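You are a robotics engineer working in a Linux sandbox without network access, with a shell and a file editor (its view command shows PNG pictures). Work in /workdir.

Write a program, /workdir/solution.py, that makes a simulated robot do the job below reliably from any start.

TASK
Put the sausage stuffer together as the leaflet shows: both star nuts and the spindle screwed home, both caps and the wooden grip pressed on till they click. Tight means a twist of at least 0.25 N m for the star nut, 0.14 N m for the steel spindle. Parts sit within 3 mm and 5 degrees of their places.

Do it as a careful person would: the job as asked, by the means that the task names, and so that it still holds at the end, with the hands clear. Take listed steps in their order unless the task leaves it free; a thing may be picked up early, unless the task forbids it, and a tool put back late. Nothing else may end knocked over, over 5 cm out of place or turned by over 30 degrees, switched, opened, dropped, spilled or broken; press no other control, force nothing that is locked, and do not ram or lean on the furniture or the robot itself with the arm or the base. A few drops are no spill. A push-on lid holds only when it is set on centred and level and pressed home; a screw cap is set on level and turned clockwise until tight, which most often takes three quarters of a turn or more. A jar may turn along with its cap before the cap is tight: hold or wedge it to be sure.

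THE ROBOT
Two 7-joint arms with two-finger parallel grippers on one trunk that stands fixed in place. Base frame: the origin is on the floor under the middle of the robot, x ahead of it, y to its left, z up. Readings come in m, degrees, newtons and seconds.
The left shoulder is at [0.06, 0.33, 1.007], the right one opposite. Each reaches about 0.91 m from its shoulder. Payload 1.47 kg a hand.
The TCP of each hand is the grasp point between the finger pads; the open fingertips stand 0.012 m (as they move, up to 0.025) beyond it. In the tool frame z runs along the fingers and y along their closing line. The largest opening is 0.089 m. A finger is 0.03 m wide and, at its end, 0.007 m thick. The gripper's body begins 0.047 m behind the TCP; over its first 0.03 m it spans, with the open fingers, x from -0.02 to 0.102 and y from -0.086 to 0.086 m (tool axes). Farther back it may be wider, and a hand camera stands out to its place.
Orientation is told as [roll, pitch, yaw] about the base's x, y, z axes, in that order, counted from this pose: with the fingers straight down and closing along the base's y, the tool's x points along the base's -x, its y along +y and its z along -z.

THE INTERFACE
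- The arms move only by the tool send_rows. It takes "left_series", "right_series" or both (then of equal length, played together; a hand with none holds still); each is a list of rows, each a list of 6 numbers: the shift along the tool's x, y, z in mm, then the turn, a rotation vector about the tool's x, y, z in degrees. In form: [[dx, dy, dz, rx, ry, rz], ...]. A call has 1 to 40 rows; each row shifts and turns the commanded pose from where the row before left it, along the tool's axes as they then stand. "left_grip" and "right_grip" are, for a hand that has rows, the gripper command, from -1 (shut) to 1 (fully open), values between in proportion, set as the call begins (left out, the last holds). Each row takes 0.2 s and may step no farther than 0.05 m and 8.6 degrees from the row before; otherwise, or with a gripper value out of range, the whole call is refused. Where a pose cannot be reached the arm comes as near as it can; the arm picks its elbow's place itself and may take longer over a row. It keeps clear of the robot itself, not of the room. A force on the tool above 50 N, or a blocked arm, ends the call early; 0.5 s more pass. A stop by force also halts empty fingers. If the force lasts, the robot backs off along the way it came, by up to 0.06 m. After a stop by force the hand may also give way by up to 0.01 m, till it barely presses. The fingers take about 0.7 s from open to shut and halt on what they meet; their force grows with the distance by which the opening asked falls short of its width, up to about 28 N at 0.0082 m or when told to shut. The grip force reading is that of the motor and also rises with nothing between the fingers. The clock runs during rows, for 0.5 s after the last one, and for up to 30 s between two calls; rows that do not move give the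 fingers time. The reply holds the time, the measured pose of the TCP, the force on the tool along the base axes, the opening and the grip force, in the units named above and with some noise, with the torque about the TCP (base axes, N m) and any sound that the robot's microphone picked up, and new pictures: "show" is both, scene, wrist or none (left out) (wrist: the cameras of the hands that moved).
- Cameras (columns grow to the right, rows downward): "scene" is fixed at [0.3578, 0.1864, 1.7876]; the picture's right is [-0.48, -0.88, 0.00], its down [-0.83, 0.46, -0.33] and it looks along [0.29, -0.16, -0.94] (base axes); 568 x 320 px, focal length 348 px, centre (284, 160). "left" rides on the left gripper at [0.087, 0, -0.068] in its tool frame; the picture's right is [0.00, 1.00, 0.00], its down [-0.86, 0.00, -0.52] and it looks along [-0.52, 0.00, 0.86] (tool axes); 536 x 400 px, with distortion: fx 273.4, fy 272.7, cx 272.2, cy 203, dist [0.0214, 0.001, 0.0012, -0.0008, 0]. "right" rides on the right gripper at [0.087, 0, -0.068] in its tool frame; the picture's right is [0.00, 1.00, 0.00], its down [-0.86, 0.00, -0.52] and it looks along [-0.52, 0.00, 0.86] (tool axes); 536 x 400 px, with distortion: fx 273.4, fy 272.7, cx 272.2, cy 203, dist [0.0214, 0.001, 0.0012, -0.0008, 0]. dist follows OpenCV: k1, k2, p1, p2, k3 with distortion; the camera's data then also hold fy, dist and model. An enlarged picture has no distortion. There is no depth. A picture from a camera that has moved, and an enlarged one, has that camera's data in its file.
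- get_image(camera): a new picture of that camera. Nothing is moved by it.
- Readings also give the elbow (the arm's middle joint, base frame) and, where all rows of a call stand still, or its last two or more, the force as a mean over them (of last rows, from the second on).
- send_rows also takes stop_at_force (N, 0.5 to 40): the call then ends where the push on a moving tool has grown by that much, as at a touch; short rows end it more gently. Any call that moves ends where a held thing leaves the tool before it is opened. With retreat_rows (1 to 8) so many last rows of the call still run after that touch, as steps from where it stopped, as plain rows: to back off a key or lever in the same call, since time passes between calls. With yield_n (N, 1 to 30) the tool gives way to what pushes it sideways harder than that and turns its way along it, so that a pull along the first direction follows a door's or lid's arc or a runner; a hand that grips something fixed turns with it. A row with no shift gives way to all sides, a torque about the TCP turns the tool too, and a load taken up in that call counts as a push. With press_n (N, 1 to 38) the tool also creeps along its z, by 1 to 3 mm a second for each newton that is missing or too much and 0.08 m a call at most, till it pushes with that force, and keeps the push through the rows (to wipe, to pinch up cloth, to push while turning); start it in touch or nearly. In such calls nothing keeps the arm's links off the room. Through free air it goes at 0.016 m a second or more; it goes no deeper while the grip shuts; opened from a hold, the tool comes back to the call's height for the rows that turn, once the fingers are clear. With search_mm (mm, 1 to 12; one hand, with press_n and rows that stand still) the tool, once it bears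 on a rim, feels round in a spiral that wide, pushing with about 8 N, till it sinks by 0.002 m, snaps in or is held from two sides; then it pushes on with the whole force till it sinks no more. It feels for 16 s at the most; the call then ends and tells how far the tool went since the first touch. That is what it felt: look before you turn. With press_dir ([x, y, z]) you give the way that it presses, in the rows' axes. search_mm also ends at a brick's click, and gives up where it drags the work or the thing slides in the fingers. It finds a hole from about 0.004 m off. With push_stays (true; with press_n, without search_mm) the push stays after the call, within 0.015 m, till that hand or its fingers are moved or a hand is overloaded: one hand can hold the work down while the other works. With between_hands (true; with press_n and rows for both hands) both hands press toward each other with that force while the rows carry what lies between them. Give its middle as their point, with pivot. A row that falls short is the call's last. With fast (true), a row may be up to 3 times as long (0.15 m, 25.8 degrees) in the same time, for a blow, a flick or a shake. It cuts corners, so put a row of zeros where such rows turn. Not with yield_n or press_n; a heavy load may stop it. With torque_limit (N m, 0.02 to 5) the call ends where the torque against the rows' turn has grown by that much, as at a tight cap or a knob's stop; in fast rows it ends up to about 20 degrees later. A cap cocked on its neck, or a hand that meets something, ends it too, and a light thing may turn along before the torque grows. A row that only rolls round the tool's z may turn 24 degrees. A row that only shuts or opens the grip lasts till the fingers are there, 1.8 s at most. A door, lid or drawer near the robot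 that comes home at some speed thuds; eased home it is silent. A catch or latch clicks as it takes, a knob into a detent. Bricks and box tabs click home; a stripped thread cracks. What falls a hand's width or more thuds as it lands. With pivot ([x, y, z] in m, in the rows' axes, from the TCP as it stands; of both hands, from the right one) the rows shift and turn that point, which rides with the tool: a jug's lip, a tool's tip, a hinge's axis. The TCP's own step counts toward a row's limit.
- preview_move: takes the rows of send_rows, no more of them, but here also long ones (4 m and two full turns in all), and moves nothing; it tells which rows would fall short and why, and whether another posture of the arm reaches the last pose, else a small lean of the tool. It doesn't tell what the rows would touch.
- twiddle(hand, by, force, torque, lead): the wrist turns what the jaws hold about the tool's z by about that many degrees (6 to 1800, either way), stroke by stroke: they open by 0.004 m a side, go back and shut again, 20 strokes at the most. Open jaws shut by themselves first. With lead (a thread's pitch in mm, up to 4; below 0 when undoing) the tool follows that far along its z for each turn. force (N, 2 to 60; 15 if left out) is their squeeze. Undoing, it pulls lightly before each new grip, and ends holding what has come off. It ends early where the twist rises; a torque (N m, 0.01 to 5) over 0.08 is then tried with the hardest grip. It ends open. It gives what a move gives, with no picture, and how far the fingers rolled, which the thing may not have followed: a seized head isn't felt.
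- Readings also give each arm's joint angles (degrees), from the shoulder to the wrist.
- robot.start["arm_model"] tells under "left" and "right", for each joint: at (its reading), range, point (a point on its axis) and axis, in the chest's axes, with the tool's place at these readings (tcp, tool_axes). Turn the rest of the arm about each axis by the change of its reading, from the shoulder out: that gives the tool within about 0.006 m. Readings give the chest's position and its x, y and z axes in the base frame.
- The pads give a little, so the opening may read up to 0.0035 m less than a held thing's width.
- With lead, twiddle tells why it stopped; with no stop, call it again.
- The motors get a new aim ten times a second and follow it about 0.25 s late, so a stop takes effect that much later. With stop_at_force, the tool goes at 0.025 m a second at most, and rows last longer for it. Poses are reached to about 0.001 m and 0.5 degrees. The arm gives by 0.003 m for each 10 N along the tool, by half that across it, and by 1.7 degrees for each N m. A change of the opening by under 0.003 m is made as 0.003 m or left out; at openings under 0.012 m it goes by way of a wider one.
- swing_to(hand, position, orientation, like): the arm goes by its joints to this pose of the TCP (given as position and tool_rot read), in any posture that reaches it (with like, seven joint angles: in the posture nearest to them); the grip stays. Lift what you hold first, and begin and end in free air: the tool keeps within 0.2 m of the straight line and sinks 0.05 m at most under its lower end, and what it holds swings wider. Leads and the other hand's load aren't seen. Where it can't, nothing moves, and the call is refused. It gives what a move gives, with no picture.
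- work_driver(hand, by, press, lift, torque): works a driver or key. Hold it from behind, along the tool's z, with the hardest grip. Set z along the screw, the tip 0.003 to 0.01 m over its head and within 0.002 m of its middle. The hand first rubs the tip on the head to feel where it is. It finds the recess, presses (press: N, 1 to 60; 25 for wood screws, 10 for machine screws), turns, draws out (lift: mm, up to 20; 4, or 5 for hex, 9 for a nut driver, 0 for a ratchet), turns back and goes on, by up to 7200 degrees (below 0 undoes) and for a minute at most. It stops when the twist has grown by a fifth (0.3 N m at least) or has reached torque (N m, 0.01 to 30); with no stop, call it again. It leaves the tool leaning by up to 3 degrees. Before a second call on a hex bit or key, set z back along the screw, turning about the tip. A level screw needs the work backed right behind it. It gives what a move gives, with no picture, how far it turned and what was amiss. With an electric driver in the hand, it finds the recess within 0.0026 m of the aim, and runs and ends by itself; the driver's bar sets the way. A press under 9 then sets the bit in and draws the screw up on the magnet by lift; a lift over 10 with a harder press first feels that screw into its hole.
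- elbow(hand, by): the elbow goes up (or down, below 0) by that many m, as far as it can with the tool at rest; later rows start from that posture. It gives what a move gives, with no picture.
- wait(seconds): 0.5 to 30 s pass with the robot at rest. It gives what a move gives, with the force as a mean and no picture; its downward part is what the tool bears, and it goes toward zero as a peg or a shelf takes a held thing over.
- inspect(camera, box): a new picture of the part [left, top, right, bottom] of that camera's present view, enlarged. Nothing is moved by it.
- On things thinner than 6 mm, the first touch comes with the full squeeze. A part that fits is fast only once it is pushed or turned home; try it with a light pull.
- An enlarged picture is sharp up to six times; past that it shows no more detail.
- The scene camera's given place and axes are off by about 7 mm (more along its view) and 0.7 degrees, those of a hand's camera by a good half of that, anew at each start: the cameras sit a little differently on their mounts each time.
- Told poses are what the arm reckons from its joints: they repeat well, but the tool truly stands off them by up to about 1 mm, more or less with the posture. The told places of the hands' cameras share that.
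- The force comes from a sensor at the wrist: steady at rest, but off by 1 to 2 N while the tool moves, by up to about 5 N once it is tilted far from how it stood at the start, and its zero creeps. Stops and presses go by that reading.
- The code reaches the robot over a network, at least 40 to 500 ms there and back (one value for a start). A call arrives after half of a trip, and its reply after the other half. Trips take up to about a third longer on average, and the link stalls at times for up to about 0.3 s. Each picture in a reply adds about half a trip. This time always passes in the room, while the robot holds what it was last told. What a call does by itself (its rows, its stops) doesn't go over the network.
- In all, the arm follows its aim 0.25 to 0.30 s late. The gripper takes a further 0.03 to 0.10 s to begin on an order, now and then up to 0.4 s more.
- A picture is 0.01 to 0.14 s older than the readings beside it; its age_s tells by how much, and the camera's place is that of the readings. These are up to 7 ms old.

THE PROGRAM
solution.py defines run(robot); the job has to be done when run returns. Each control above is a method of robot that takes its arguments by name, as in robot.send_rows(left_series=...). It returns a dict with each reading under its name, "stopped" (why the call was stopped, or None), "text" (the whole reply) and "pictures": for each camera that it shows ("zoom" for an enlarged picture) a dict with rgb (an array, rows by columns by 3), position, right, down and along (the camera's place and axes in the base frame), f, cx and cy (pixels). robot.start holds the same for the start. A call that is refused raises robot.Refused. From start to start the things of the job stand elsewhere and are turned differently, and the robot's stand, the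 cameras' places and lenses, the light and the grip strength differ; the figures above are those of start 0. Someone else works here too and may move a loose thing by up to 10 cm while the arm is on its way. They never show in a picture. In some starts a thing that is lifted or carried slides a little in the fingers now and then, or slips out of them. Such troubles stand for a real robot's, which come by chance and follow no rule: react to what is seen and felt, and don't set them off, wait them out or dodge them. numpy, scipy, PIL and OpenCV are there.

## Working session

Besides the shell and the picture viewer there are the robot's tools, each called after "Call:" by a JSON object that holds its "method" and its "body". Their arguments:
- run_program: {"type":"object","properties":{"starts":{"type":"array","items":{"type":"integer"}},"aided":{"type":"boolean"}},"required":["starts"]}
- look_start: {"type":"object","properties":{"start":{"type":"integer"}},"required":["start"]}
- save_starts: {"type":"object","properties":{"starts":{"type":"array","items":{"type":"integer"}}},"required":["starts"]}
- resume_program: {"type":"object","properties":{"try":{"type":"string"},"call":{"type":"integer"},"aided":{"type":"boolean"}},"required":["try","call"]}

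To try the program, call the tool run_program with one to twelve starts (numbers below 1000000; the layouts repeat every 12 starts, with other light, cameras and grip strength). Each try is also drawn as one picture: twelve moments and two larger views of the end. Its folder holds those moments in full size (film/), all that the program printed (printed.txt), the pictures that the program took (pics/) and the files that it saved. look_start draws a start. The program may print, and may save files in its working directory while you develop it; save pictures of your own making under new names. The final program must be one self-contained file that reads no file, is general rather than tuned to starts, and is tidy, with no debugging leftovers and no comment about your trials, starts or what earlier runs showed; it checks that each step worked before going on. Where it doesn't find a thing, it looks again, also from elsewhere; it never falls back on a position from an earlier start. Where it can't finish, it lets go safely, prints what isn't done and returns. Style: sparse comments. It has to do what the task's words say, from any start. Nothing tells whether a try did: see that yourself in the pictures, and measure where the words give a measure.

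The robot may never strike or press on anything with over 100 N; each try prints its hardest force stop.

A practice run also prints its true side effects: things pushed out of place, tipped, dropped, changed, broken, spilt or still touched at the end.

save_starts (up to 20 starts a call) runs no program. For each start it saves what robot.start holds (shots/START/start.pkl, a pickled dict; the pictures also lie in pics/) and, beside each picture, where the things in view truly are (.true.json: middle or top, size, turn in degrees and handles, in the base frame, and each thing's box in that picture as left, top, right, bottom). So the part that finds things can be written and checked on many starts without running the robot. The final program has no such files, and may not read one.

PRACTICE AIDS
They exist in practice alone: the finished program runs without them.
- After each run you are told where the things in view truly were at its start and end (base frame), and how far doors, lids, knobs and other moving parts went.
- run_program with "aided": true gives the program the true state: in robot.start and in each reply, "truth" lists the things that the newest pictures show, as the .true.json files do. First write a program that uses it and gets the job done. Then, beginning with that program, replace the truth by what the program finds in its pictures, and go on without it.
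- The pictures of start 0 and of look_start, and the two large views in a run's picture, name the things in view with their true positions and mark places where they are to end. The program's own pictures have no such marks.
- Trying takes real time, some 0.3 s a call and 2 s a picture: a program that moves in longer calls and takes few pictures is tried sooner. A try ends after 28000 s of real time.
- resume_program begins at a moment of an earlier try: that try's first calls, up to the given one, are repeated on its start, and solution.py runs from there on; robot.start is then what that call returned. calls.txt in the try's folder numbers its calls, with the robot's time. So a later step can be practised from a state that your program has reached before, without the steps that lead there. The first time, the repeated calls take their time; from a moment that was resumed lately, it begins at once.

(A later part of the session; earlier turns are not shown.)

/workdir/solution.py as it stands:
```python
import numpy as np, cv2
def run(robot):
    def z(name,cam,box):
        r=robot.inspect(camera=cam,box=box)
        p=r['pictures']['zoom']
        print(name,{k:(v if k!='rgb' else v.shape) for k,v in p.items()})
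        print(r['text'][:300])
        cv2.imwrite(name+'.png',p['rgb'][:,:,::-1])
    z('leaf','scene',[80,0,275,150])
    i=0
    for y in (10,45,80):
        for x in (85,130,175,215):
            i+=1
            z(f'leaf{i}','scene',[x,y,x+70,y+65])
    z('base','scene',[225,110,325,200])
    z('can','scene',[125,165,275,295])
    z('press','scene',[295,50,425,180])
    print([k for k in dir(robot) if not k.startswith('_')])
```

```bash
cd /workdir && ls -R runs/003_start9 | head -70; cat runs/003_start9/calls.txt; cat > mont.py <<'E'
import sys, cv2, numpy as np
def mont(files,out,cols=3,scale=1.0,label=True):
    ims=[]
    for f in files:
        im=cv2.imread(f) if isinstance(f,str) else f
        if scale!=1: im=cv2.resize(im,None,fx=scale,fy=scale,interpolation=cv2.INTER_AREA if scale<1 else cv2.INTER_CUBIC)
        im=im.copy()
        if label and isinstance(f,str): cv2.putText(im,f.split('/')[-1][:-4],(3,14),0,0.45,(0,255,255),1)
        ims.append(im)
    h=max(i.shape[0] for i in ims); w=max(i.shape[1] for i in ims)
    cols=min(cols,len(ims))
    rows=(len(ims)+cols-1)//cols
    o=np.zeros((rows*h,cols*w,3),np.uint8)
    for k,i in enumerate(ims):
        r,c=divmod(k,cols); o[r*h:r*h+i.shape[0],c*w:c*w+i.shape[1]]=i
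    cv2.imwrite(out,o)
if __name__=='__main__':
    mont(sys.argv[4:],sys.argv[1],int(sys.argv[2]),float(sys.argv[3]))
E
cd runs/003_start9; find . -name 'leaf*'
```

```text
runs/003_start9:
base.png
calls.txt
can.png
film
film.png
leaf.png
leaf1.png
leaf10.png
leaf11.png
leaf12.png
leaf2.png
leaf3.png
leaf4.png
leaf5.png
leaf6.png
leaf7.png
leaf8.png
leaf9.png
pics
press.png
printed.txt
solution.py

runs/003_start9/film:
00_0s.png
01_0s.png
02_0s.png
03_0s.png
04_0s.png
05_0s.png
06_2s.png
07_2s.png
08_2s.png
09_2s.png
10_2s.png
11_2s.png

runs/003_start9/pics:
000_left.json
000_left.png
000_right.json
000_right.png
000_scene.json
000_scene.png
001_zoom.json
001_zoom.png
002_zoom.json
002_zoom.png
003_zoom.json
003_zoom.png
004_zoom.json
004_zoom.png
005_zoom.json
005_zoom.png
006_zoom.json
006_zoom.png
007_zoom.json
007_zoom.png
008_zoom.json
008_zoom.png
009_zoom.json
009_zoom.png
010_zoom.json
010_zoom.png
011_zoom.json
011_zoom.png
012_zoom.json
012_zoom.png
013_zoom.json
1 0.1 s inspect
2 0.2 s inspect
3 0.5 s inspect
4 0.6 s inspect
5 0.8 s inspect
6 0.9 s inspect
7 1.0 s inspect
8 1.2 s inspect
9 1.4 s inspect
10 1.6 s inspect
11 1.7 s inspect
12 1.9 s inspect
13 2.0 s inspect
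14 2.1 s inspect
15 2.3 s inspect
16 2.4 s inspect
./leaf2.png
./leaf7.png
./leaf.png
./leaf1.png
./leaf11.png
./leaf6.png
./leaf9.png
./leaf4.png
./leaf10.png
./leaf12.png
./leaf3.png
./leaf8.png
./leaf5.png
```

View /workdir/runs/003_start9/film.png

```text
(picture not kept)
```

```bash
cd /workdir && python3 mont.py v/a.png 3 1 runs/003_start9/leaf{,1,2,3,4,5,6,7,8,9,10,11}.png
```

```text
(no output)
```

View /workdir/v/a.png

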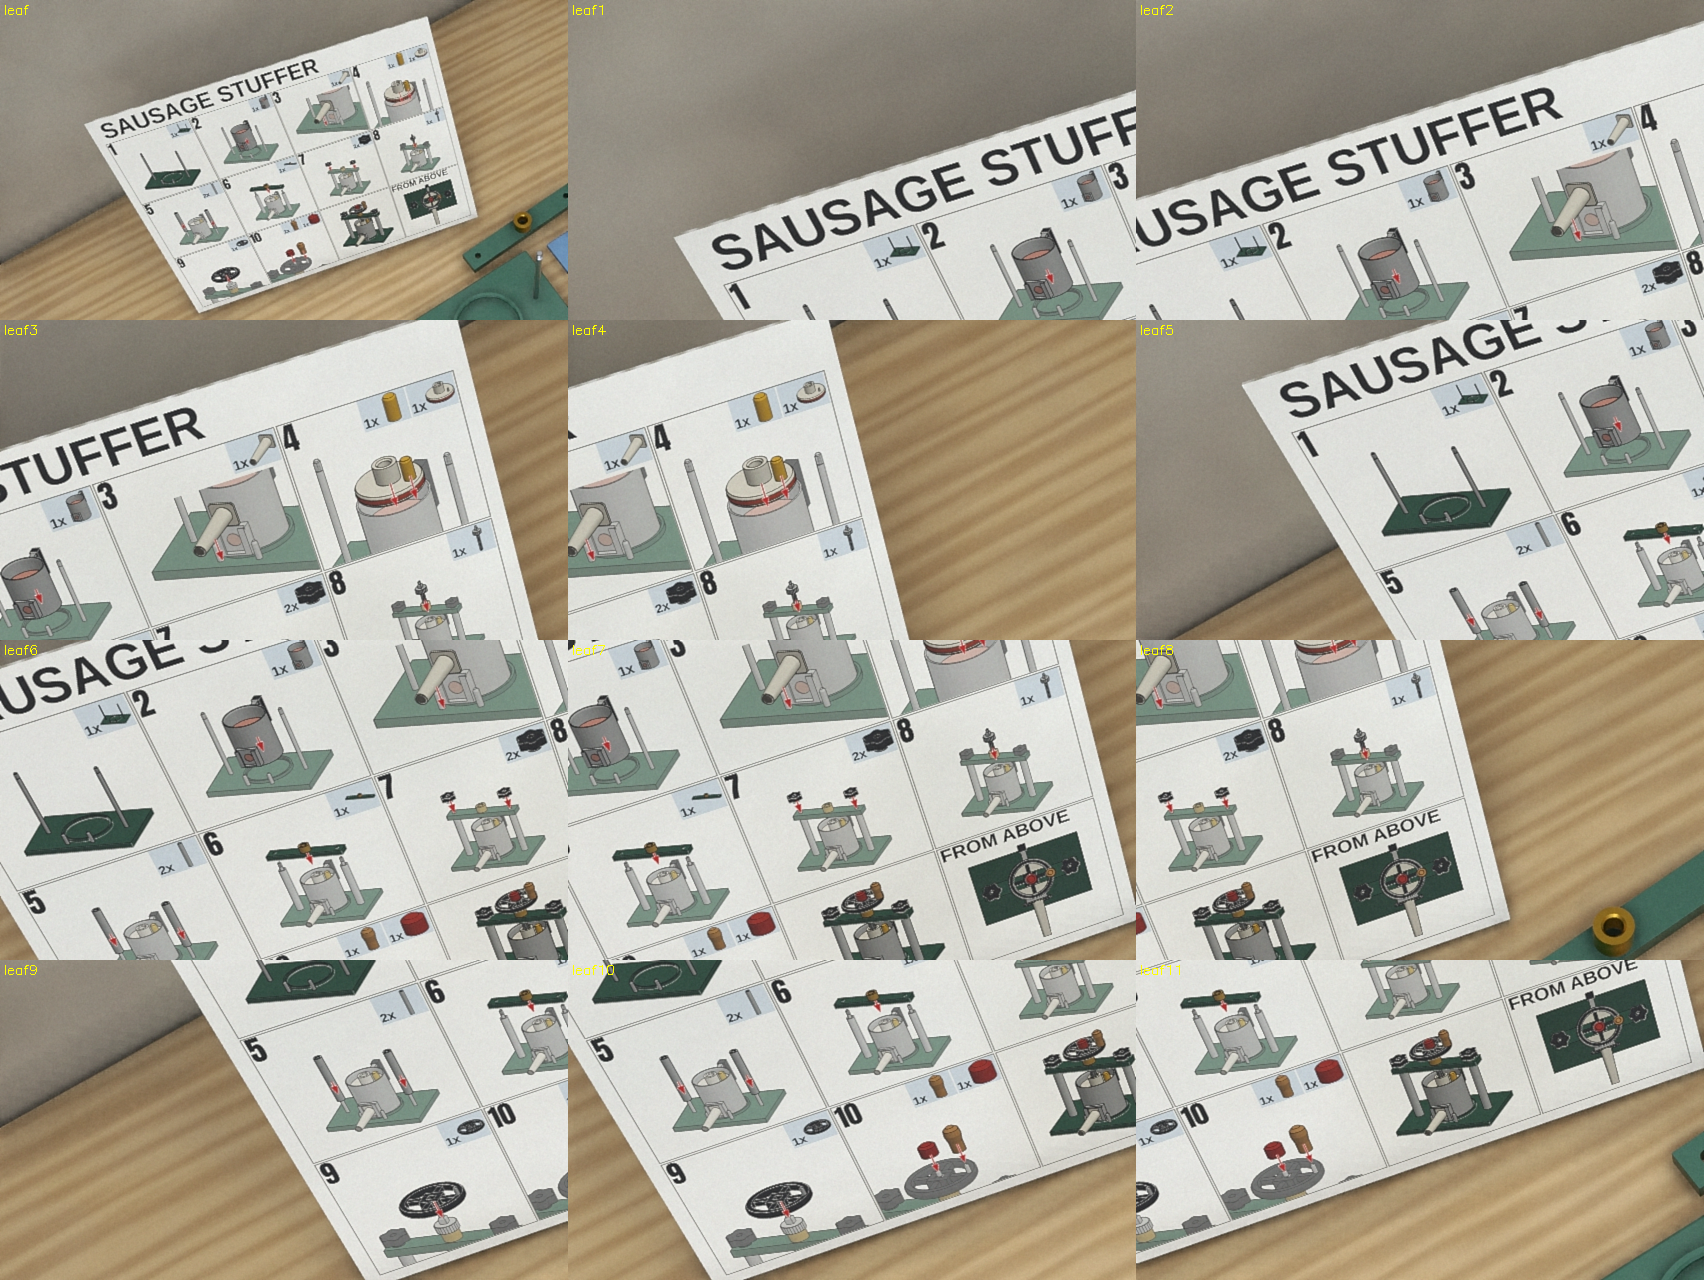

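Call:
{"method": "save_starts", "body": {"starts": [12,13,17,24,1001,50003]}}

```text
shots/12: start.pkl, pics/000_scene.true.json, pics/000_right.true.json, pics/000_left.true.json
shots/13: start.pkl, pics/000_scene.true.json, pics/000_right.true.json, pics/000_left.true.json
shots/17: start.pkl, pics/000_scene.true.json, pics/000_right.true.json, pics/000_left.true.json
shots/24: start.pkl, pics/000_scene.true.json, pics/000_right.true.json, pics/000_left.true.json
shots/1001: start.pkl, pics/000_scene.true.json, pics/000_right.true.json, pics/000_left.true.json
shots/50003: start.pkl, pics/000_scene.true.json, pics/000_right.true.json, pics/000_left.true.json
```

```bash
cd /workdir && python3 -c "
import json,pickle,numpy as np
for s in [0,12,24,1,13,5,17,1001,11,50003]:
    d=pickle.load(open(f'shots/{s}/start.pkl','rb'))
    print(s,d['left_position'],d['right_position'],d['left_tool_rot'],d['pictures']['scene']['position'],d['pictures']['scene']['f'],d['pictures']['left']['f'],d['chest position'])
    print('    ',[(t['name'][-6:],t['centre'],t['yaw']) for t in json.load(open(f'shots/{s}/pics/000_scene.true.json'))['things'] if t['name'] in ('stuffer base','white nozzle','steel spindle')])
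# table corners from scene
def ray(p,u,v,z):
    d=p['along']+p['right']*(u-p['cx'])/p['f']+p['down']*(v-p['cy'])/p['f']
    return (p['position']+d*(z-p['position'][2])/d[2]).round(3)
p=pickle.load(open('shots/4/start.pkl','rb'))['pictures']['scene']
for uv in [(14,132),(60,240),(101,277),(417,117),(202,102),(319,75)]: print(ray(p,*uv,0.72))
"

```

```text
0 [0.4483, 0.115, 0.994] [0.4039, -0.2262, 1.0391] [0.0, -0.1, 0.0] [0.3578 0.1864 1.7876] 347.6 273.4 [0.0001, 0.0, 1.007]
     [('r base', [0.759, 0.051, 0.805], -94.0), ('nozzle', [0.721, 0.452, 0.74], -51.0), ('pindle', [0.659, -0.355, 0.741], -27.0)]
12 [0.4353, 0.156, 1.0159] [0.5029, -0.2184, 0.9737] [0.0, -0.1, -0.1] [0.3241 0.2419 1.7655] 362.8 273.4 [0.0001, -0.0, 1.007]
     [('r base', [0.759, 0.051, 0.805], -94.0), ('nozzle', [0.721, 0.452, 0.74], -51.0), ('pindle', [0.659, -0.355, 0.741], -27.0)]
24 [0.428, 0.1749, 1.0135] [0.5606, -0.3427, 0.9847] [0.0, 0.1, 0.0] [0.4376 0.069  1.8193] 353.7 273.4 [0.0, 0.0001, 1.0071]
     [('r base', [0.759, 0.051, 0.805], -94.0), ('nozzle', [0.721, 0.452, 0.74], -51.0), ('pindle', [0.659, -0.355, 0.741], -27.0)]
1 [0.4356, 0.1559, 1.0634] [0.4367, -0.1523, 1.044] [0.0, 0.1, 0.0] [0.4039 0.0888 1.8121] 402.8 273.4 [0.0, 0.0001, 1.007]
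     [('r base', [0.727, 0.121, 0.805], -91.0), ('nozzle', [0.772, 0.49, 0.738], -105.0), ('pindle', [0.705, -0.26, 0.741], 147.0)]
13 [0.4128, 0.2097, 1.0652] [0.5899, -0.2565, 0.9858] [0.0, 0.0, 0.0] [ 0.3254 -0.0689  1.7728] 372.4 273.4 [-0.0001, 0.0001, 1.0071]
     [('r base', [0.727, 0.121, 0.805], -91.0), ('nozzle', [0.772, 0.49, 0.738], -105.0), ('pindle', [0.705, -0.26, 0.741], 147.0)]
5 [0.4566, -0.0768, 1.0159] [0.3258, -0.459, 1.04] [0.0, 0.0, 0.1] [ 0.4892 -0.0319  1.7657] 391.7 273.4 [0.0001, 0.0002, 1.007]
     [('r base', [0.611, -0.394, 0.805], -27.0), ('nozzle', [0.903, -0.12, 0.742], 67.0), ('pindle', [0.304, -0.533, 0.741], 144.0)]
17 [0.4611, -0.0411, 1.016] [0.3939, -0.499, 1.074] [0.0, -0.1, 0.0] [ 0.577  -0.038   1.7702] 339.8 273.4 [-0.0, -0.0002, 1.0071]
     [('r base', [0.611, -0.394, 0.805], -27.0), ('nozzle', [0.903, -0.12, 0.742], 67.0), ('pindle', [0.304, -0.533, 0.741], 144.0)]
1001 [0.3908, -0.027, 1.0542] [0.1864, -0.7098, 1.0737] [0.0, 0.0, 0.0] [ 0.3914 -0.0984  1.8288] 439.6 273.4 [-0.0, 0.0, 1.0069]
     [('r base', [0.611, -0.394, 0.805], -27.0), ('nozzle', [0.903, -0.12, 0.742], 67.0), ('pindle', [0.304, -0.533, 0.741], 144.0)]
11 [0.0687, 0.7303, 0.9785] [0.461, 0.0402, 1.0149] [0.0, 0.0, -0.1] [0.272  0.3906 1.8362] 436.1 273.4 [0.0001, 0.0, 1.007]
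     [('r base', [0.476, 0.501, 0.805], 62.0), ('nozzle', [0.216, 0.811, 0.74], -158.0), ('pindle', [0.748, 0.173, 0.741], 16.0)]
50003 [0.0684, 0.7305, 0.9855] [0.4618, 0.0163, 1.0166] [0.0, 0.0, 0.0] [0.31   0.1194 1.7848] 329.7 273.4 [-0.0, -0.0002, 1.0069]
     [('r base', [0.476, 0.501, 0.805], 62.0), ('nozzle', [0.216, 0.811, 0.74], -158.0), ('pindle', [0.748, 0.173, 0.741], 16.0)]
[1.185 0.825 0.72 ]
[0.768 0.842 0.72 ]
[0.597 0.782 0.72 ]
[ 0.501 -0.362  0.72 ]
[0.942 0.233 0.72 ]
[ 0.812 -0.166  0.72 ]
```

```bash
mkdir -p /workdir/src /workdir/exp && cd /workdir && cat > exp/lib0.py <<'E'
import time, pickle
import numpy as np, cv2
from scipy.spatial.transform import Rotation as Rot
DOWN=np.diag([-1.,1,-1])
def unit(v):
    v=np.asarray(v,float); return v/np.linalg.norm(v)
def rot(axis,deg): return Rot.from_rotvec(unit(axis)*np.radians(deg)).as_matrix()
def pose(R=np.eye(3),p=(0,0,0)):
    T=np.eye(4);T[:3,:3]=R;T[:3,3]=p;return T
def inv(T): return pose(T[:3,:3].T,-T[:3,:3].T@T[:3,3])
def campose(p):
    R=np.c_[p['right'],p['down'],p['along']]
    return pose(Rot.from_matrix(R).as_matrix(),p['position'])
class Chain:
    def __init__(s,m,chest):
        s.at=np.radians(m['at']);s.lim=np.radians(m['range']);s.pt=np.array(m['point'])+chest
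        s.ax=np.array([unit(a) for a in m['axis']])
        s.T0=pose(Rot.from_matrix(np.array(m['tool_axes']).T).as_matrix(),np.array(m['tcp'])+chest)
        s.K=np.array([np.cross(np.eye(3),a) for a in s.ax])
    def fk(s,q):
        q=np.atleast_2d(q);n=len(q);R=np.tile(np.eye(3),(n,1,1));t=np.zeros((n,3));P=np.empty((n,7,3));A=np.empty((n,7,3))
        for j in range(7):
            P[:,j]=R@s.pt[j]+t;A[:,j]=R@s.ax[j]
            d=(q[:,j]-s.at[j])[:,None,None]
            R=R@(np.eye(3)+np.sin(d)*s.K[j]+(1-np.cos(d))*(s.K[j]@s.K[j]))
            t=P[:,j]-R@s.pt[j]
        return R@s.T0[:3,:3],R@s.T0[:3,3]+t,P,A
    def ik(s,T,q,it=60):
        q=np.array(np.atleast_2d(q))
        for i in range(it):
            R,p,P,A=s.fk(q)
            e=np.c_[T[...,:3,3]-p,0.2*Rot.from_matrix(T[...,:3,:3]@R.transpose(0,2,1)).as_rotvec()]
            J=np.concatenate([np.cross(A,p[:,None]-P),0.2*A],2).transpose(0,2,1)
            dq=(J.transpose(0,2,1)@np.linalg.solve(J@J.transpose(0,2,1)+2e-4*np.eye(6),e[...,None]))[...,0]
            dq*=np.minimum(1,0.5/(np.abs(dq).max(1,keepdims=True)+1e-9))
            q=np.clip(q+dq,s.lim[:,0]+.05,s.lim[:,1]-.05)
        return q,np.linalg.norm(e,axis=1)
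class Arm:
    def __init__(s,robot,name):
        s.r=robot;s.n=name;s.chain=Chain(robot.start['arm_model'][name],np.array(robot.start['chest position'])) if 'arm_model' in robot.start else None
        s.take(robot.start);s.cmd=s.T.copy()
        s.mount=pose(np.c_[[0,1,0],[-.8560,0,-.5170],[-.5170,0,.8560]],[.0865,0,-.068])
    def take(s,r):
        s.last=r;s.T=pose(Rot.from_euler('xyz',r[s.n+'_tool_rot'],degrees=True).as_matrix()@DOWN,r[s.n+'_position'])
        s.q=np.array(r[s.n+'_joint angles']);s.F=np.array(r[s.n+'_force']);s.w=r[s.n+'_gripper_width'];return r
    def rows(s,Ts,step=.04,turn=8,frm=None):
        cur=(s.T if frm is None else frm).copy();out=[]
        for T in Ts:
            rv=Rot.from_matrix(cur[:3,:3].T@T[:3,:3]).as_rotvec();d=T[:3,3]-cur[:3,3]
            n=int(max(1,np.ceil(np.linalg.norm(d)/step),np.ceil(np.degrees(np.linalg.norm(rv))/turn)))
            for i in range(n):
                Ri=cur[:3,:3]@Rot.from_rotvec(rv*i/n).as_matrix()
                out.append([float(x) for x in np.r_[Ri.T@d/n*1000,np.degrees(rv/n)]])
            cur=T
        return out
    def go(s,*Ts,grip=None,step=.04,turn=8,still=0,**kw):
        rows=s.rows(Ts,step,turn)+[[0]*6]*still
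        if grip is not None: kw[s.n+'_grip']=grip
        for i in range(0,len(rows),40):
            r=s.take(s.r.send_rows(**{s.n+'_series':rows[i:i+40]},**kw))
            if r['stopped']: print('STOP',r['stopped']);break
        return r
    def err(s,T):
        return ((s.T[:3,3]-T[:3,3])*1000).round(2),Rot.from_matrix(s.T[:3,:3]@T[:3,:3].T).as_rotvec(degrees=True).round(2)
    def swing(s,T,like=None):
        kw={} if like is None else {'like':[float(x) for x in like]}
        return s.take(s.r.swing_to(hand=s.n,position=[float(x) for x in T[:3,3]],orientation=[float(x) for x in Rot.from_matrix(T[:3,:3]@DOWN).as_euler('xyz',degrees=True)],**kw))
    def lookpose(s,target,dist,az,tilt,roll=0):
        # camera looks along azimuth az, tilt from vertical; roll 0: camera on the far side of the fingers
        a=np.array([np.cos(np.radians(az)),np.sin(np.radians(az)),0]);t=np.radians(tilt)
        z=a*np.sin(t)+np.array([0,0,-np.cos(t)]);y=-a*np.cos(t)+np.array([0,0,-np.sin(t)]);x=np.cross(y,z)
        C=pose(np.c_[x,y,z]@rot([0,0,1],roll),np.array(target)-dist*z)
        return C@inv(s.mount)
    def zoom(s,target,half):
        C=s.T@s.mount;p=(inv(C)@np.r_[target,1])[:3];u,v=272.2+273.4*p[0]/p[2],203+272.7*p[1]/p[2];h=half*273/p[2]
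        b=[max(0,u-h*1.34),max(0,v-h),min(536,u+h*1.34),min(400,v+h)]
        return s.r.inspect(camera=s.n,box=[float(x) for x in b])
np.set_printoptions(precision=4,suppress=True,linewidth=160)
E
cat > exp/e1.py <<'E'
def run(robot):
    L,Rr=Arm(robot,'left'),Arm(robot,'right')
    log=[]
    t0=time.time()
    def rec(a,tag,r):
        p=list(r['pictures'].values())[0]
        log.append(dict(tag=tag,arm=a.n,T=a.T.copy(),q=a.q,w=a.w,pic=p,truth=r.get('truth')))
    for a,sg in ((L,1),(Rr,-1)):
        print('mount',inv(a.T)@campose(robot.start['pictures'][a.n]))
        T=pose(DOWN,[0.5,0.33*sg,1.05]);a.go(T);print(a.err(T),a.q,time.time()-t0)
        T=pose(rot([0,0,1],20*sg)@DOWN,[0.5,0.33*sg,1.05]);a.go(T);print(a.err(T),a.q,time.time()-t0)
        T=pose(rot([0,0,1],179*sg)@DOWN,[0.5,0.33*sg,1.05]);r=a.go(T);print(a.err(T),a.q,time.time()-t0)
        for i in range(2):
            r=a.go(T);print(a.err(T),a.q,time.time()-t0)
        print(r['text'])
    r=robot.get_image(camera='left');print(r.keys(),r['text'],time.time()-t0)
    for a,sg in ((L,1),(Rr,-1)):
        T=a.lookpose([0.68,0.3 if sg>0 else -0.2,0.72],0.36,0,0)
        a.go(T);print(a.err(T),a.q,time.time()-t0)
        for g in (1,0.3,-0.4,-1):
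            a.go(T,grip=g,still=3);print(g,a.w,a.err(T),time.time()-t0)
            rec(a,f'grip{g}',robot.get_image(camera=a.n))
            if g<0: rec(a,f'gripz{g}',a.zoom(a.T[:3,3],0.03))
        a.go(T,grip=1,still=3)
    print(robot.start['truth'][:2])
    pickle.dump(log,open('log.pkl','wb'))
E
cat exp/lib0.py exp/e1.py > solution.py
```

```text
(no output)
```

Call:
{"method": "run_program", "body": {"starts": [9], "aided": true}}

```text
start 9: the program ran to its end; ended at 38 s after 35 calls; force stops 0; side effects: none; picture: runs/005_start9/film.png
truly, at the start (base frame, m): stuffer base middle [0.715, 0.11, 0.805], turned -90.0 degrees; filled canister middle [0.696, 0.408, 0.778], turned -88.0 degrees; white nozzle middle [0.715, 0.514, 0.745], turned -88.0 degrees; white piston middle [0.571, 0.259, 0.746], turned 68.0 degrees; green crossbar middle [0.817, -0.018, 0.736], turned -88.0 degrees; spacer tube middle [0.731, -0.107, 0.793], turned -89.0 degrees; spacer tube middle [0.732, -0.177, 0.793], turned -89.0 degrees; black handwheel middle [0.595, 0.505, 0.741], turned -88.0 degrees; star nut middle [0.553, -0.025, 0.73], turned 67.0 degrees; star nut middle [0.563, -0.124, 0.738], turned 5.0 degrees; yellow vent cap middle [0.631, -0.3, 0.741], turned -61.0 degrees; steel spindle middle [0.717, -0.253, 0.741], turned 120.0 degrees; red wheel cap middle [0.671, -0.147, 0.737], turned 81.0 degrees; wooden grip middle [0.815, -0.308, 0.74], turned -3.0 degrees; press parts board middle [0.662, -0.188, 0.739], turned -89.0 degrees
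truly, at the end (base frame, m): stuffer base middle [0.715, 0.11, 0.805], turned -90.0 degrees; filled canister middle [0.696, 0.408, 0.778], turned -88.0 degrees; white nozzle middle [0.715, 0.514, 0.745], turned -88.0 degrees; white piston middle [0.571, 0.259, 0.746], turned 68.0 degrees; green crossbar middle [0.817, -0.018, 0.736], turned -88.0 degrees; spacer tube middle [0.731, -0.107, 0.793], turned -89.0 degrees; spacer tube middle [0.732, -0.177, 0.793], turned -89.0 degrees; black handwheel middle [0.595, 0.505, 0.741], turned -88.0 degrees; star nut middle [0.553, -0.025, 0.73], turned 67.0 degrees; star nut middle [0.563, -0.124, 0.738], turned 5.0 degrees; yellow vent cap middle [0.631, -0.3, 0.741], turned -61.0 degrees; steel spindle middle [0.717, -0.253, 0.741], turned 120.0 degrees; red wheel cap middle [0.671, -0.147, 0.737], turned 81.0 degrees; wooden grip middle [0.815, -0.308, 0.74], turned -3.0 degrees; press parts board middle [0.662, -0.188, 0.739], turned -89.0 degrees; canister board middle [0.659, 0.407, 0.728], turned -88.0 degrees
  84.2 -135. ] 5.2559521198272705
(array([ 0.4,  0.6, -0.5]), array([-0.1, -0.2,  0.1])) [-123.6   12.9  129.2  111.6  -10.3   76.7    7.6] 7.066047191619873
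(array([-0.2, -0.5, -0.3]), array([-0.1, -0.2,  0.3])) [-123.6   13.1  129.2  111.7  -10.5   76.7    7.5] 7.5671679973602295
(array([ 0.5,  0.1, -0.5]), array([ 0.2,  0.3, -0.3])) [-123.4   12.5  128.7  111.2   -9.7   77.1    7.4] 7.918848037719727
clock: 18.1
left_position: [0.5, 0.3301, 1.0497]
left_tool_rot: [0.1, 0.0, 178.9]
left_force: [0.0, 0.0, 0.0]
left_torque: [-0.01, -0.01, 0.0]
left_gripper_width: 0.0889
left_grasp_force: 0.1
left_joint angles: [21.4, -8.2, -19.9, 111.7, -2.8, 76.0, 1.2]
left_elbow: [0.0729, 0.3439, 1.304]
right_position: [0.5005, -0.3299, 1.0495]
right_tool_rot: [-0.2, -0.3, -179.3]
right_force: [0.0, -0.1, 0.0]
right_torque: [0.02, 0.0, 0.0]
right_gripper_width: 0.0889
right_grasp_force: 0.1
right_joint angles: [-123.4, 12.5, 128.7, 111.2, -9.7, 77.1, 7.4]
right_elbow: [0.0768, -0.3789, 1.3001]
right joints allow a turn about the tool's z of: [170.0, -220.0]
chest position: [0.0002, -0.0002, 1.007]
chest axes: [[1.0, 0.0, -0.0001], [0.0, 1.0, 0.0], [0.0001, 0.0, 1.0]]
dict_keys(['stopped', 'text', 'taken', 'truth', 'pictures']) taken 9.484527587890625
(array([-0.11,  1.  , -0.47]), array([0.34, 0.43, 0.11])) [ 21.3   3.9 -18.3 123.6  -2.3  22.2   5.2] 10.214477062225342
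1 0.0889 (array([-0.21, -0.6 ,  0.03]), array([-0.09, -0.27,  0.05])) 10.819406032562256
0.3 0.0581 (array([ 0.39,  0.2 , -0.17]), array([-0.09, -0.27,  0.05])) 11.994518995285034
-0.4 0.027 (array([-0.31, -0.6 , -0.17]), array([0.26, 0.23, 0.05])) 13.178811073303223
-1 0.0 (array([0.39, 0.5 , 0.73]), array([-0.43,  0.03, -0.46])) 14.744540929794312
(array([-1.01, -0.5 ,  0.63]), array([-0.26,  0.13,  0.15])) [-120.3   -8.8  133.   120.2   -3.2   23.7   17.2] 16.980117797851562
1 0.0889 (array([0.49, 0.7 , 0.23]), array([ 0.34, -0.37,  0.21])) 17.857404947280884
0.3 0.0581 (array([-0.01,  0.2 ,  0.33]), array([-0.09, -0.07, -0.25])) 18.954140186309814
-0.4 0.027 (array([-0.11,  0.2 , -0.67]), array([-0.09, -0.07, -0.25])) 20.043303728103638
-1 0.0 (array([0.09, 0.2 , 0.43]), array([-0.09, -0.07,  0.25])) 21.54475712776184
[{'name': 'stuffer base', 'centre': [0.715, 0.11, 0.805], 'size': [0.22, 0.136, 0.169], 'yaw': -90.0, 'tilt': 0, 'foot_top_z': [0.72, 0.889]}, {'name': 'filled canister', 'centre': [0.696, 0.408, 0.778], 'size': [0.086, 0.136, 0.1], 'yaw': -88.0, 'tilt': 0, 'foot_top_z': [0.728, 0.828]}]
```

```bash
cd /workdir; d=$(ls -d runs/* | tail -1); cat $d/printed.txt; ls $d $d/pics; python3 mont.py v/a.png 3 1 $(ls $d/pics/*.png | tail -12 | head -9)
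```

```text
mount [[-0.0011 -0.8563 -0.5165  0.087 ]
 [ 1.     -0.0005 -0.0013  0.0007]
 [ 0.0008 -0.5165  0.8563 -0.0675]
 [ 0.      0.      0.      1.    ]]
(array([ 0.6,  0.3, -0.5]), array([-0.1,  0.1,  0. ])) [  37.9   -9.3  -35.1  111.5   -5.4   76.3 -175.5] 0.7310349941253662
(array([-0.4,  0. ,  0.7]), array([0. , 0. , 0.1])) [  35.8   -9.3  -33.   111.6   -5.2   76.3 -155.5] 1.30806565284729
(array([-0.5, -0.4,  1. ]), array([-0.1,  0. , -0.2])) [ 21.4  -8.3 -19.9 111.6  -2.8  76.2   1.2] 3.198540687561035
(array([ 0.2, -0.1, -0.1]), array([ 0.2, -0.3,  0.3])) [ 21.4  -8.4 -19.7 111.9  -3.2  75.8   1.9] 3.760249376296997
(array([ 0. ,  0.2, -0.3]), array([-0.2,  0.1, -0.2])) [ 21.4  -8.1 -20.  111.6  -2.6  76.1   1. ] 4.13699746131897
clock: 9.1
left_position: [0.5, 0.3302, 1.0497]
left_tool_rot: [0.2, -0.1, 178.8]
left_force: [-0.3, 0.1, 0.5]
left_torque: [0.0, -0.05, 0.0]
left_gripper_width: 0.0889
left_grasp_force: 0.0
left_joint angles: [21.4, -8.1, -20.0, 111.6, -2.6, 76.1, 1.0]
left_elbow: [0.0737, 0.3439, 1.304]
right_position: [0.5315, -0.201, 0.9696]
right_tool_rot: [0.0, 0.2, -0.1]
right_force: [-0.2, -0.4, 0.1]
right_torque: [0.07, -0.03, 0.0]
right_gripper_width: 0.0889
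right_grasp_force: 0.0
right_joint angles: [-60.8, 31.7, 89.7, 110.2, -33.3, 72.9, -140.0]
right_elbow: [0.1812, -0.4391, 1.2561]
left joints allow a turn about the tool's z of: [180.0, -170.0]
chest position: [0.0001, -0.0002, 1.007]
chest axes: [[1.0, 0.0, 0.0], [0.0, 1.0, 0.0], [0.0, 0.0, 1.0]]
mount [[ 0.0001 -0.8558 -0.5173  0.0872]
 [ 1.      0.0003 -0.0004 -0.0011]
 [ 0.0005 -0.5173  0.8558 -0.0682]
 [ 0.      0.      0.      1.    ]]
(array([-0.2, -0.5,  0.6]), array([0.2, 0. , 0. ])) [ -90.    37.7  111.6  109.4  -34.6   87.  -151.5] 4.73987340927124
(array([ 0.7,  0.1, -1. ]), array([-0.06,  0.13, -0.1 ])) [ -93.3   32.3  111.3  109.8  -30.1   84.2 -135. ] 5.2559521198272705
(array([ 0.4,  0.6, -0.5]), array([-0.1, -0.2,  0.1])) [-123.6   12.9  129.2  111.6  -10.3   76.7    7.6] 7.066047191619873
(array([-0.2, -0.5, -0.3]), array([-0.1, -0.2,  0.3])) [-123.6   13.1  129.2  111.7  -10.5   76.7    7.5] 7.5671679973602295
(array([ 0.5,  0.1, -0.5]), array([ 0.2,  0.3, -0.3])) [-123.4   12.5  128.7  111.2   -9.7   77.1    7.4] 7.918848037719727
clock: 18.1
left_position: [0.5, 0.3301, 1.0497]
left_tool_rot: [0.1, 0.0, 178.9]
left_force: [0.0, 0.0, 0.0]
left_torque: [-0.01, -0.01, 0.0]
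left_gripper_width: 0.0889
left_grasp_force: 0.1
left_joint angles: [21.4, -8.2, -19.9, 111.7, -2.8, 76.0, 1.2]
left_elbow: [0.0729, 0.3439, 1.304]
right_position: [0.5005, -0.3299, 1.0495]
right_tool_rot: [-0.2, -0.3, -179.3]
right_force: [0.0, -0.1, 0.0]
right_torque: [0.02, 0.0, 0.0]
right_gripper_width: 0.0889
right_grasp_force: 0.1
right_joint angles: [-123.4, 12.5, 128.7, 111.2, -9.7, 77.1, 7.4]
right_elbow: [0.0768, -0.3789, 1.3001]
right joints allow a turn about the tool's z of: [170.0, -220.0]
chest position: [0.0002, -0.0002, 1.007]
chest axes: [[1.0, 0.0, -0.0001], [0.0, 1.0, 0.0], [0.0001, 0.0, 1.0]]
dict_keys(['stopped', 'text', 'taken', 'truth', 'pictures']) taken 9.484527587890625
(array([-0.11,  1.  , -0.47]), array([0.34, 0.43, 0.11])) [ 21.3   3.9 -18.3 123.6  -2.3  22.2   5.2] 10.214477062225342
1 0.0889 (array([-0.21, -0.6 ,  0.03]), array([-0.09, -0.27,  0.05])) 10.819406032562256
0.3 0.0581 (array([ 0.39,  0.2 , -0.17]), array([-0.09, -0.27,  0.05])) 11.994518995285034
-0.4 0.027 (array([-0.31, -0.6 , -0.17]), array([0.26, 0.23, 0.05])) 13.178811073303223
-1 0.0 (array([0.39, 0.5 , 0.73]), array([-0.43,  0.03, -0.46])) 14.744540929794312
(array([-1.01, -0.5 ,  0.63]), array([-0.26,  0.13,  0.15])) [-120.3   -8.8  133.   120.2   -3.2   23.7   17.2] 16.980117797851562
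1 0.0889 (array([0.49, 0.7 , 0.23]), array([ 0.34, -0.37,  0.21])) 17.857404947280884
0.3 0.0581 (array([-0.01,  0.2 ,  0.33]), array([-0.09, -0.07, -0.25])) 18.954140186309814
-0.4 0.027 (array([-0.11,  0.2 , -0.67]), array([-0.09, -0.07, -0.25])) 20.043303728103638
-1 0.0 (array([0.09, 0.2 , 0.43]), array([-0.09, -0.07,  0.25])) 21.54475712776184
[{'name': 'stuffer base', 'centre': [0.715, 0.11, 0.805], 'size': [0.22, 0.136, 0.169], 'yaw': -90.0, 'tilt': 0, 'foot_top_z': [0.72, 0.889]}, {'name': 'filled canister', 'centre': [0.696, 0.408, 0.778], 'size': [0.086, 0.136, 0.1], 'yaw': -88.0, 'tilt': 0, 'foot_top_z': [0.728, 0.828]}]
runs/005_start9:
calls.txt
film
film.png
log.pkl
pics
printed.txt
solution.py

runs/005_start9/pics:
000_left.json
000_left.png
000_right.json
000_right.png
000_scene.json
000_scene.png
013_left.json
013_left.png
016_left.json
016_left.png
019_left.json
019_left.png
021_left.json
021_left.png
022_zoom.json
022_zoom.png
024_left.json
024_left.png
025_zoom.json
025_zoom.png
030_right.json
030_right.png
032_right.json
032_right.png
034_right.json
034_right.png
035_zoom.json
035_zoom.png
038_right.json
038_right.png
039_zoom.json
039_zoom.png
```

View /workdir/v/a.png

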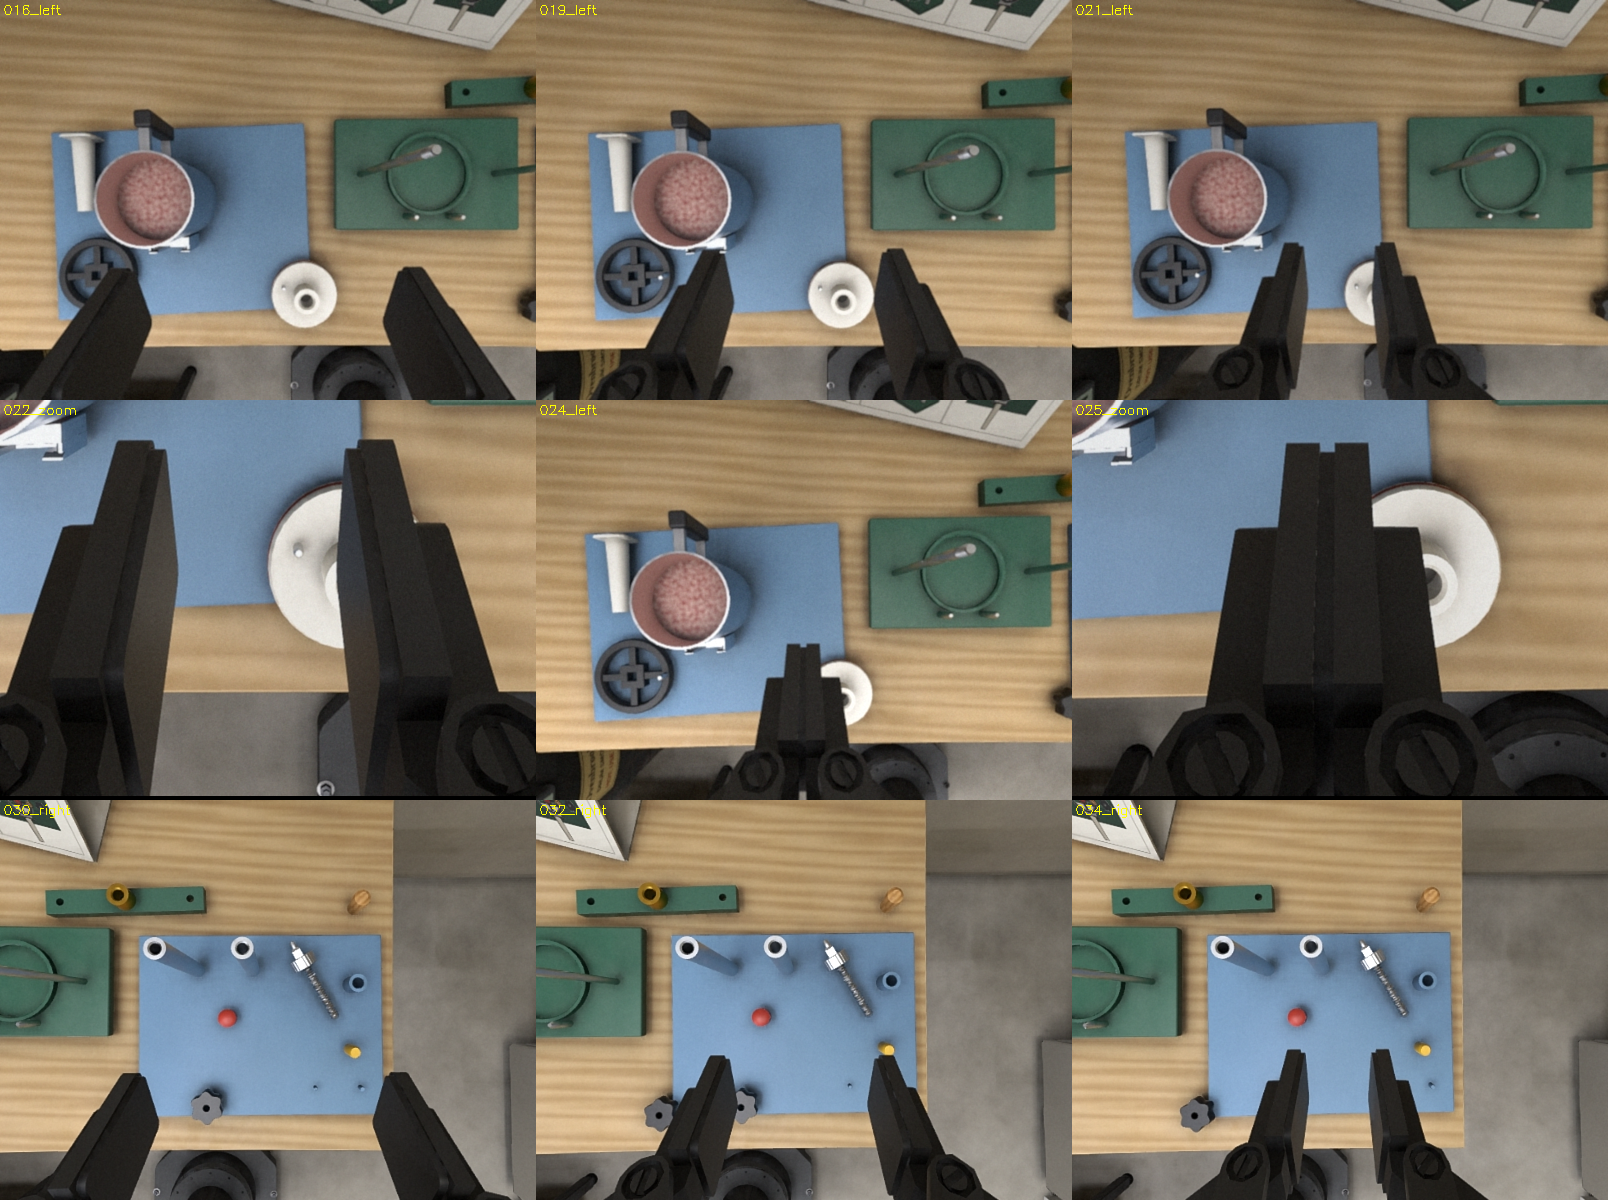

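```bash
cd /workdir && cat > exp/e2.py <<'E'
def run(robot):
    L,Rr=Arm(robot,'left'),Arm(robot,'right')
    log=[];out=open('out.txt','w')
    def P(*a): print(*a,file=out,flush=True)
    def rec(a,tag,r):
        p=list(r['pictures'].values())[0]
        log.append(dict(tag=tag,arm=a.n,T=a.T.copy(),q=a.q,w=a.w,pic=p))
    for a,sg in ((L,1),(Rr,-1)):
        T=pose(rot([0,0,1],179*sg)@DOWN,[0.45,0.33*sg,1.05])
        a.go(pose(rot([0,0,1],60*sg)@DOWN,[0.45,0.33*sg,1.05]),T)
    a=Rr
    for i in range(4):
        a.take(robot.send_rows(right_series=[[0]*6]));P('zero',a.err(T))
    for i in range(2):
        a.take(robot.wait(seconds=0.5));P('wait',a.err(T))
    for i in range(4):
        a.take(robot.send_rows(right_series=[[30,0,0,0,0,0],[-30,0,0,0,0,0]]));P('back',a.err(T))
        a.take(robot.wait(seconds=0.5));P('  wait',a.err(T))
    for i in range(6):
        a.take(robot.send_rows(right_series=[[0.2,0,0,0,0,0]]));P('0.2',a.err(T))
    def view(a,tag,tg,dist,az,tilt,roll,halfs,full=True):
        T=a.lookpose(tg,dist,az,tilt,roll)
        q,e=a.chain.ik(T,np.radians(a.q))
        if e[0]>1e-3: P('unreach',tag,az,tilt,roll);return
        up=a.T.copy();up[2,3]=max(up[2,3],0.95);u2=T.copy();u2[2,3]=max(u2[2,3],0.95)
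        a.go(up,u2,T,still=2);P(tag,az,tilt,roll,a.err(T),a.q,a.T[:3,3])
        if full: rec(a,f'full_{tag}_{az}_{tilt}_{roll}',robot.get_image(camera=a.n))
        for n,t,h in halfs:
            try: rec(a,f'{n}_{az}_{tilt}_{roll}',a.zoom(t,h))
            except Exception as ex: P('zoomfail',n,ex)
    base=[.659,.084,.735];can=[.697,.405,.778];noz=[.72,.51,.745];pis=[.555,.307,.746];wh=[.565,.498,.741]
    bar=[.655,-.145,.744];nut=[.58,-.133,.738];vent=[.655,-.28,.741];sp=[.555,-.32,.738];red=[.58,-.198,.737];gr=[.552,-.242,.748];tube=[.73,-.175,.858]
    zl=[('can',can,.075),('outlet',[.64,.405,.76],.03),('noz',noz,.05),('pis',pis,.045),('wheel',wh,.05)]
    for az,tilt,roll in ((0,0,0),(0,0,90),(0,10,-90),(0,30,0),(50,40,0),(-60,45,0),(0,60,0),(-100,50,0)):
        view(L,'L',[.62,.43,.75],.3,az,tilt,roll,zl)
    view(L,'L',[.62,.43,.75],.33,0,80,0,zl)
    for az,tilt,roll in ((-20,10,0),(-20,45,0),(-70,35,0)):
        view(L,'B',[.659,.084,.78],.33,az,tilt,roll,[('base',base,.12),('ring',base,.07),('rodtop',[.582,.106,.88],.02),('rodtop2',[.736,.062,.88],.02)])
    view(L,'leaf',[.98,.15,.85],.33,-15,50,0,[])
    for y in (0,110,220):
        for x in (0,140,280):
            rec(L,'leaf',robot.inspect(camera='left',box=[x,y,x+240,y+180]))
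    L.go(pose(rot([0,0,1],179)@DOWN,[0.45,0.4,1.05]))
    zr=[('bar',bar,.08),('bush',bar,.025),('nut',nut,.025),('vent',vent,.02),('spindle',sp,.06),('red',red,.02),('grip',gr,.025),('tube',tube,.02),('sock',[.72,-.30,.74],.03)]
    for az,tilt,roll in ((0,0,0),(0,0,90),(0,10,-90),(0,30,0),(60,45,0),(-40,40,0),(0,60,0)):
        view(Rr,'R',[.62,-.21,.75],.3,az,tilt,roll,zr)
    view(Rr,'R',[.62,-.21,.75],.33,0,80,0,zr)
    pickle.dump(log,open('log.pkl','wb'))
E
cat exp/lib0.py exp/e2.py > solution.py
```

```text
(no output)
```

Call:
{"method": "run_program", "body": {"starts": [4]}}

```text
start 4: the program ran to its end; ended at 100 s after 131 calls; force stops 0; side effects: none; picture: runs/006_start4/film.png
truly, at the start (base frame, m): stuffer base middle [0.659, 0.084, 0.805], turned 164.0 degrees; filled canister middle [0.697, 0.405, 0.778], turned -90.0 degrees; white nozzle middle [0.72, 0.51, 0.745], turned -90.0 degrees; white piston middle [0.555, 0.307, 0.746], turned 51.0 degrees; green crossbar middle [0.655, -0.145, 0.744], turned -90.0 degrees; spacer tube middle [0.73, -0.105, 0.793], turned -90.0 degrees; spacer tube middle [0.73, -0.175, 0.793], turned -90.0 degrees; black handwheel middle [0.565, 0.498, 0.741], turned 92.0 degrees; star nut middle [0.553, -0.069, 0.738], turned 55.0 degrees; star nut middle [0.58, -0.133, 0.738], turned -90.0 degrees; yellow vent cap middle [0.655, -0.28, 0.741], turned 102.0 degrees; steel spindle middle [0.555, -0.32, 0.738], turned 67.0 degrees; red wheel cap middle [0.58, -0.198, 0.737], turned -90.0 degrees; wooden grip middle [0.552, -0.242, 0.748], turned -39.0 degrees; press parts board middle [0.66, -0.185, 0.739], turned -90.0 degrees; canister board middle [0.66, 0.405, 0.728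], turned -90.0 degrees
truly, at the end (base frame, m): stuffer base middle [0.659, 0.084, 0.805], turned 164.0 degrees; filled canister middle [0.697, 0.405, 0.778], turned -90.0 degrees; white nozzle middle [0.72, 0.51, 0.745], turned -90.0 degrees; white piston middle [0.555, 0.307, 0.746], turned 51.0 degrees; green crossbar middle [0.655, -0.145, 0.744], turned -90.0 degrees; spacer tube middle [0.73, -0.105, 0.793], turned -90.0 degrees; spacer tube middle [0.73, -0.175, 0.793], turned -90.0 degrees; black handwheel middle [0.565, 0.498, 0.741], turned 92.0 degrees; star nut middle [0.553, -0.069, 0.738], turned 55.0 degrees; star nut middle [0.58, -0.133, 0.738], turned -90.0 degrees; yellow vent cap middle [0.655, -0.28, 0.741], turned 102.0 degrees; steel spindle middle [0.555, -0.32, 0.738], turned 67.0 degrees; red wheel cap middle [0.58, -0.198, 0.737], turned -90.0 degrees; wooden grip middle [0.552, -0.242, 0.748], turned -39.0 degrees; press parts board middle [0.66, -0.185, 0.739], turned -90.0 degrees; canister board middle [0.66, 0.405, 0.728], turned -90.0 degrees
```

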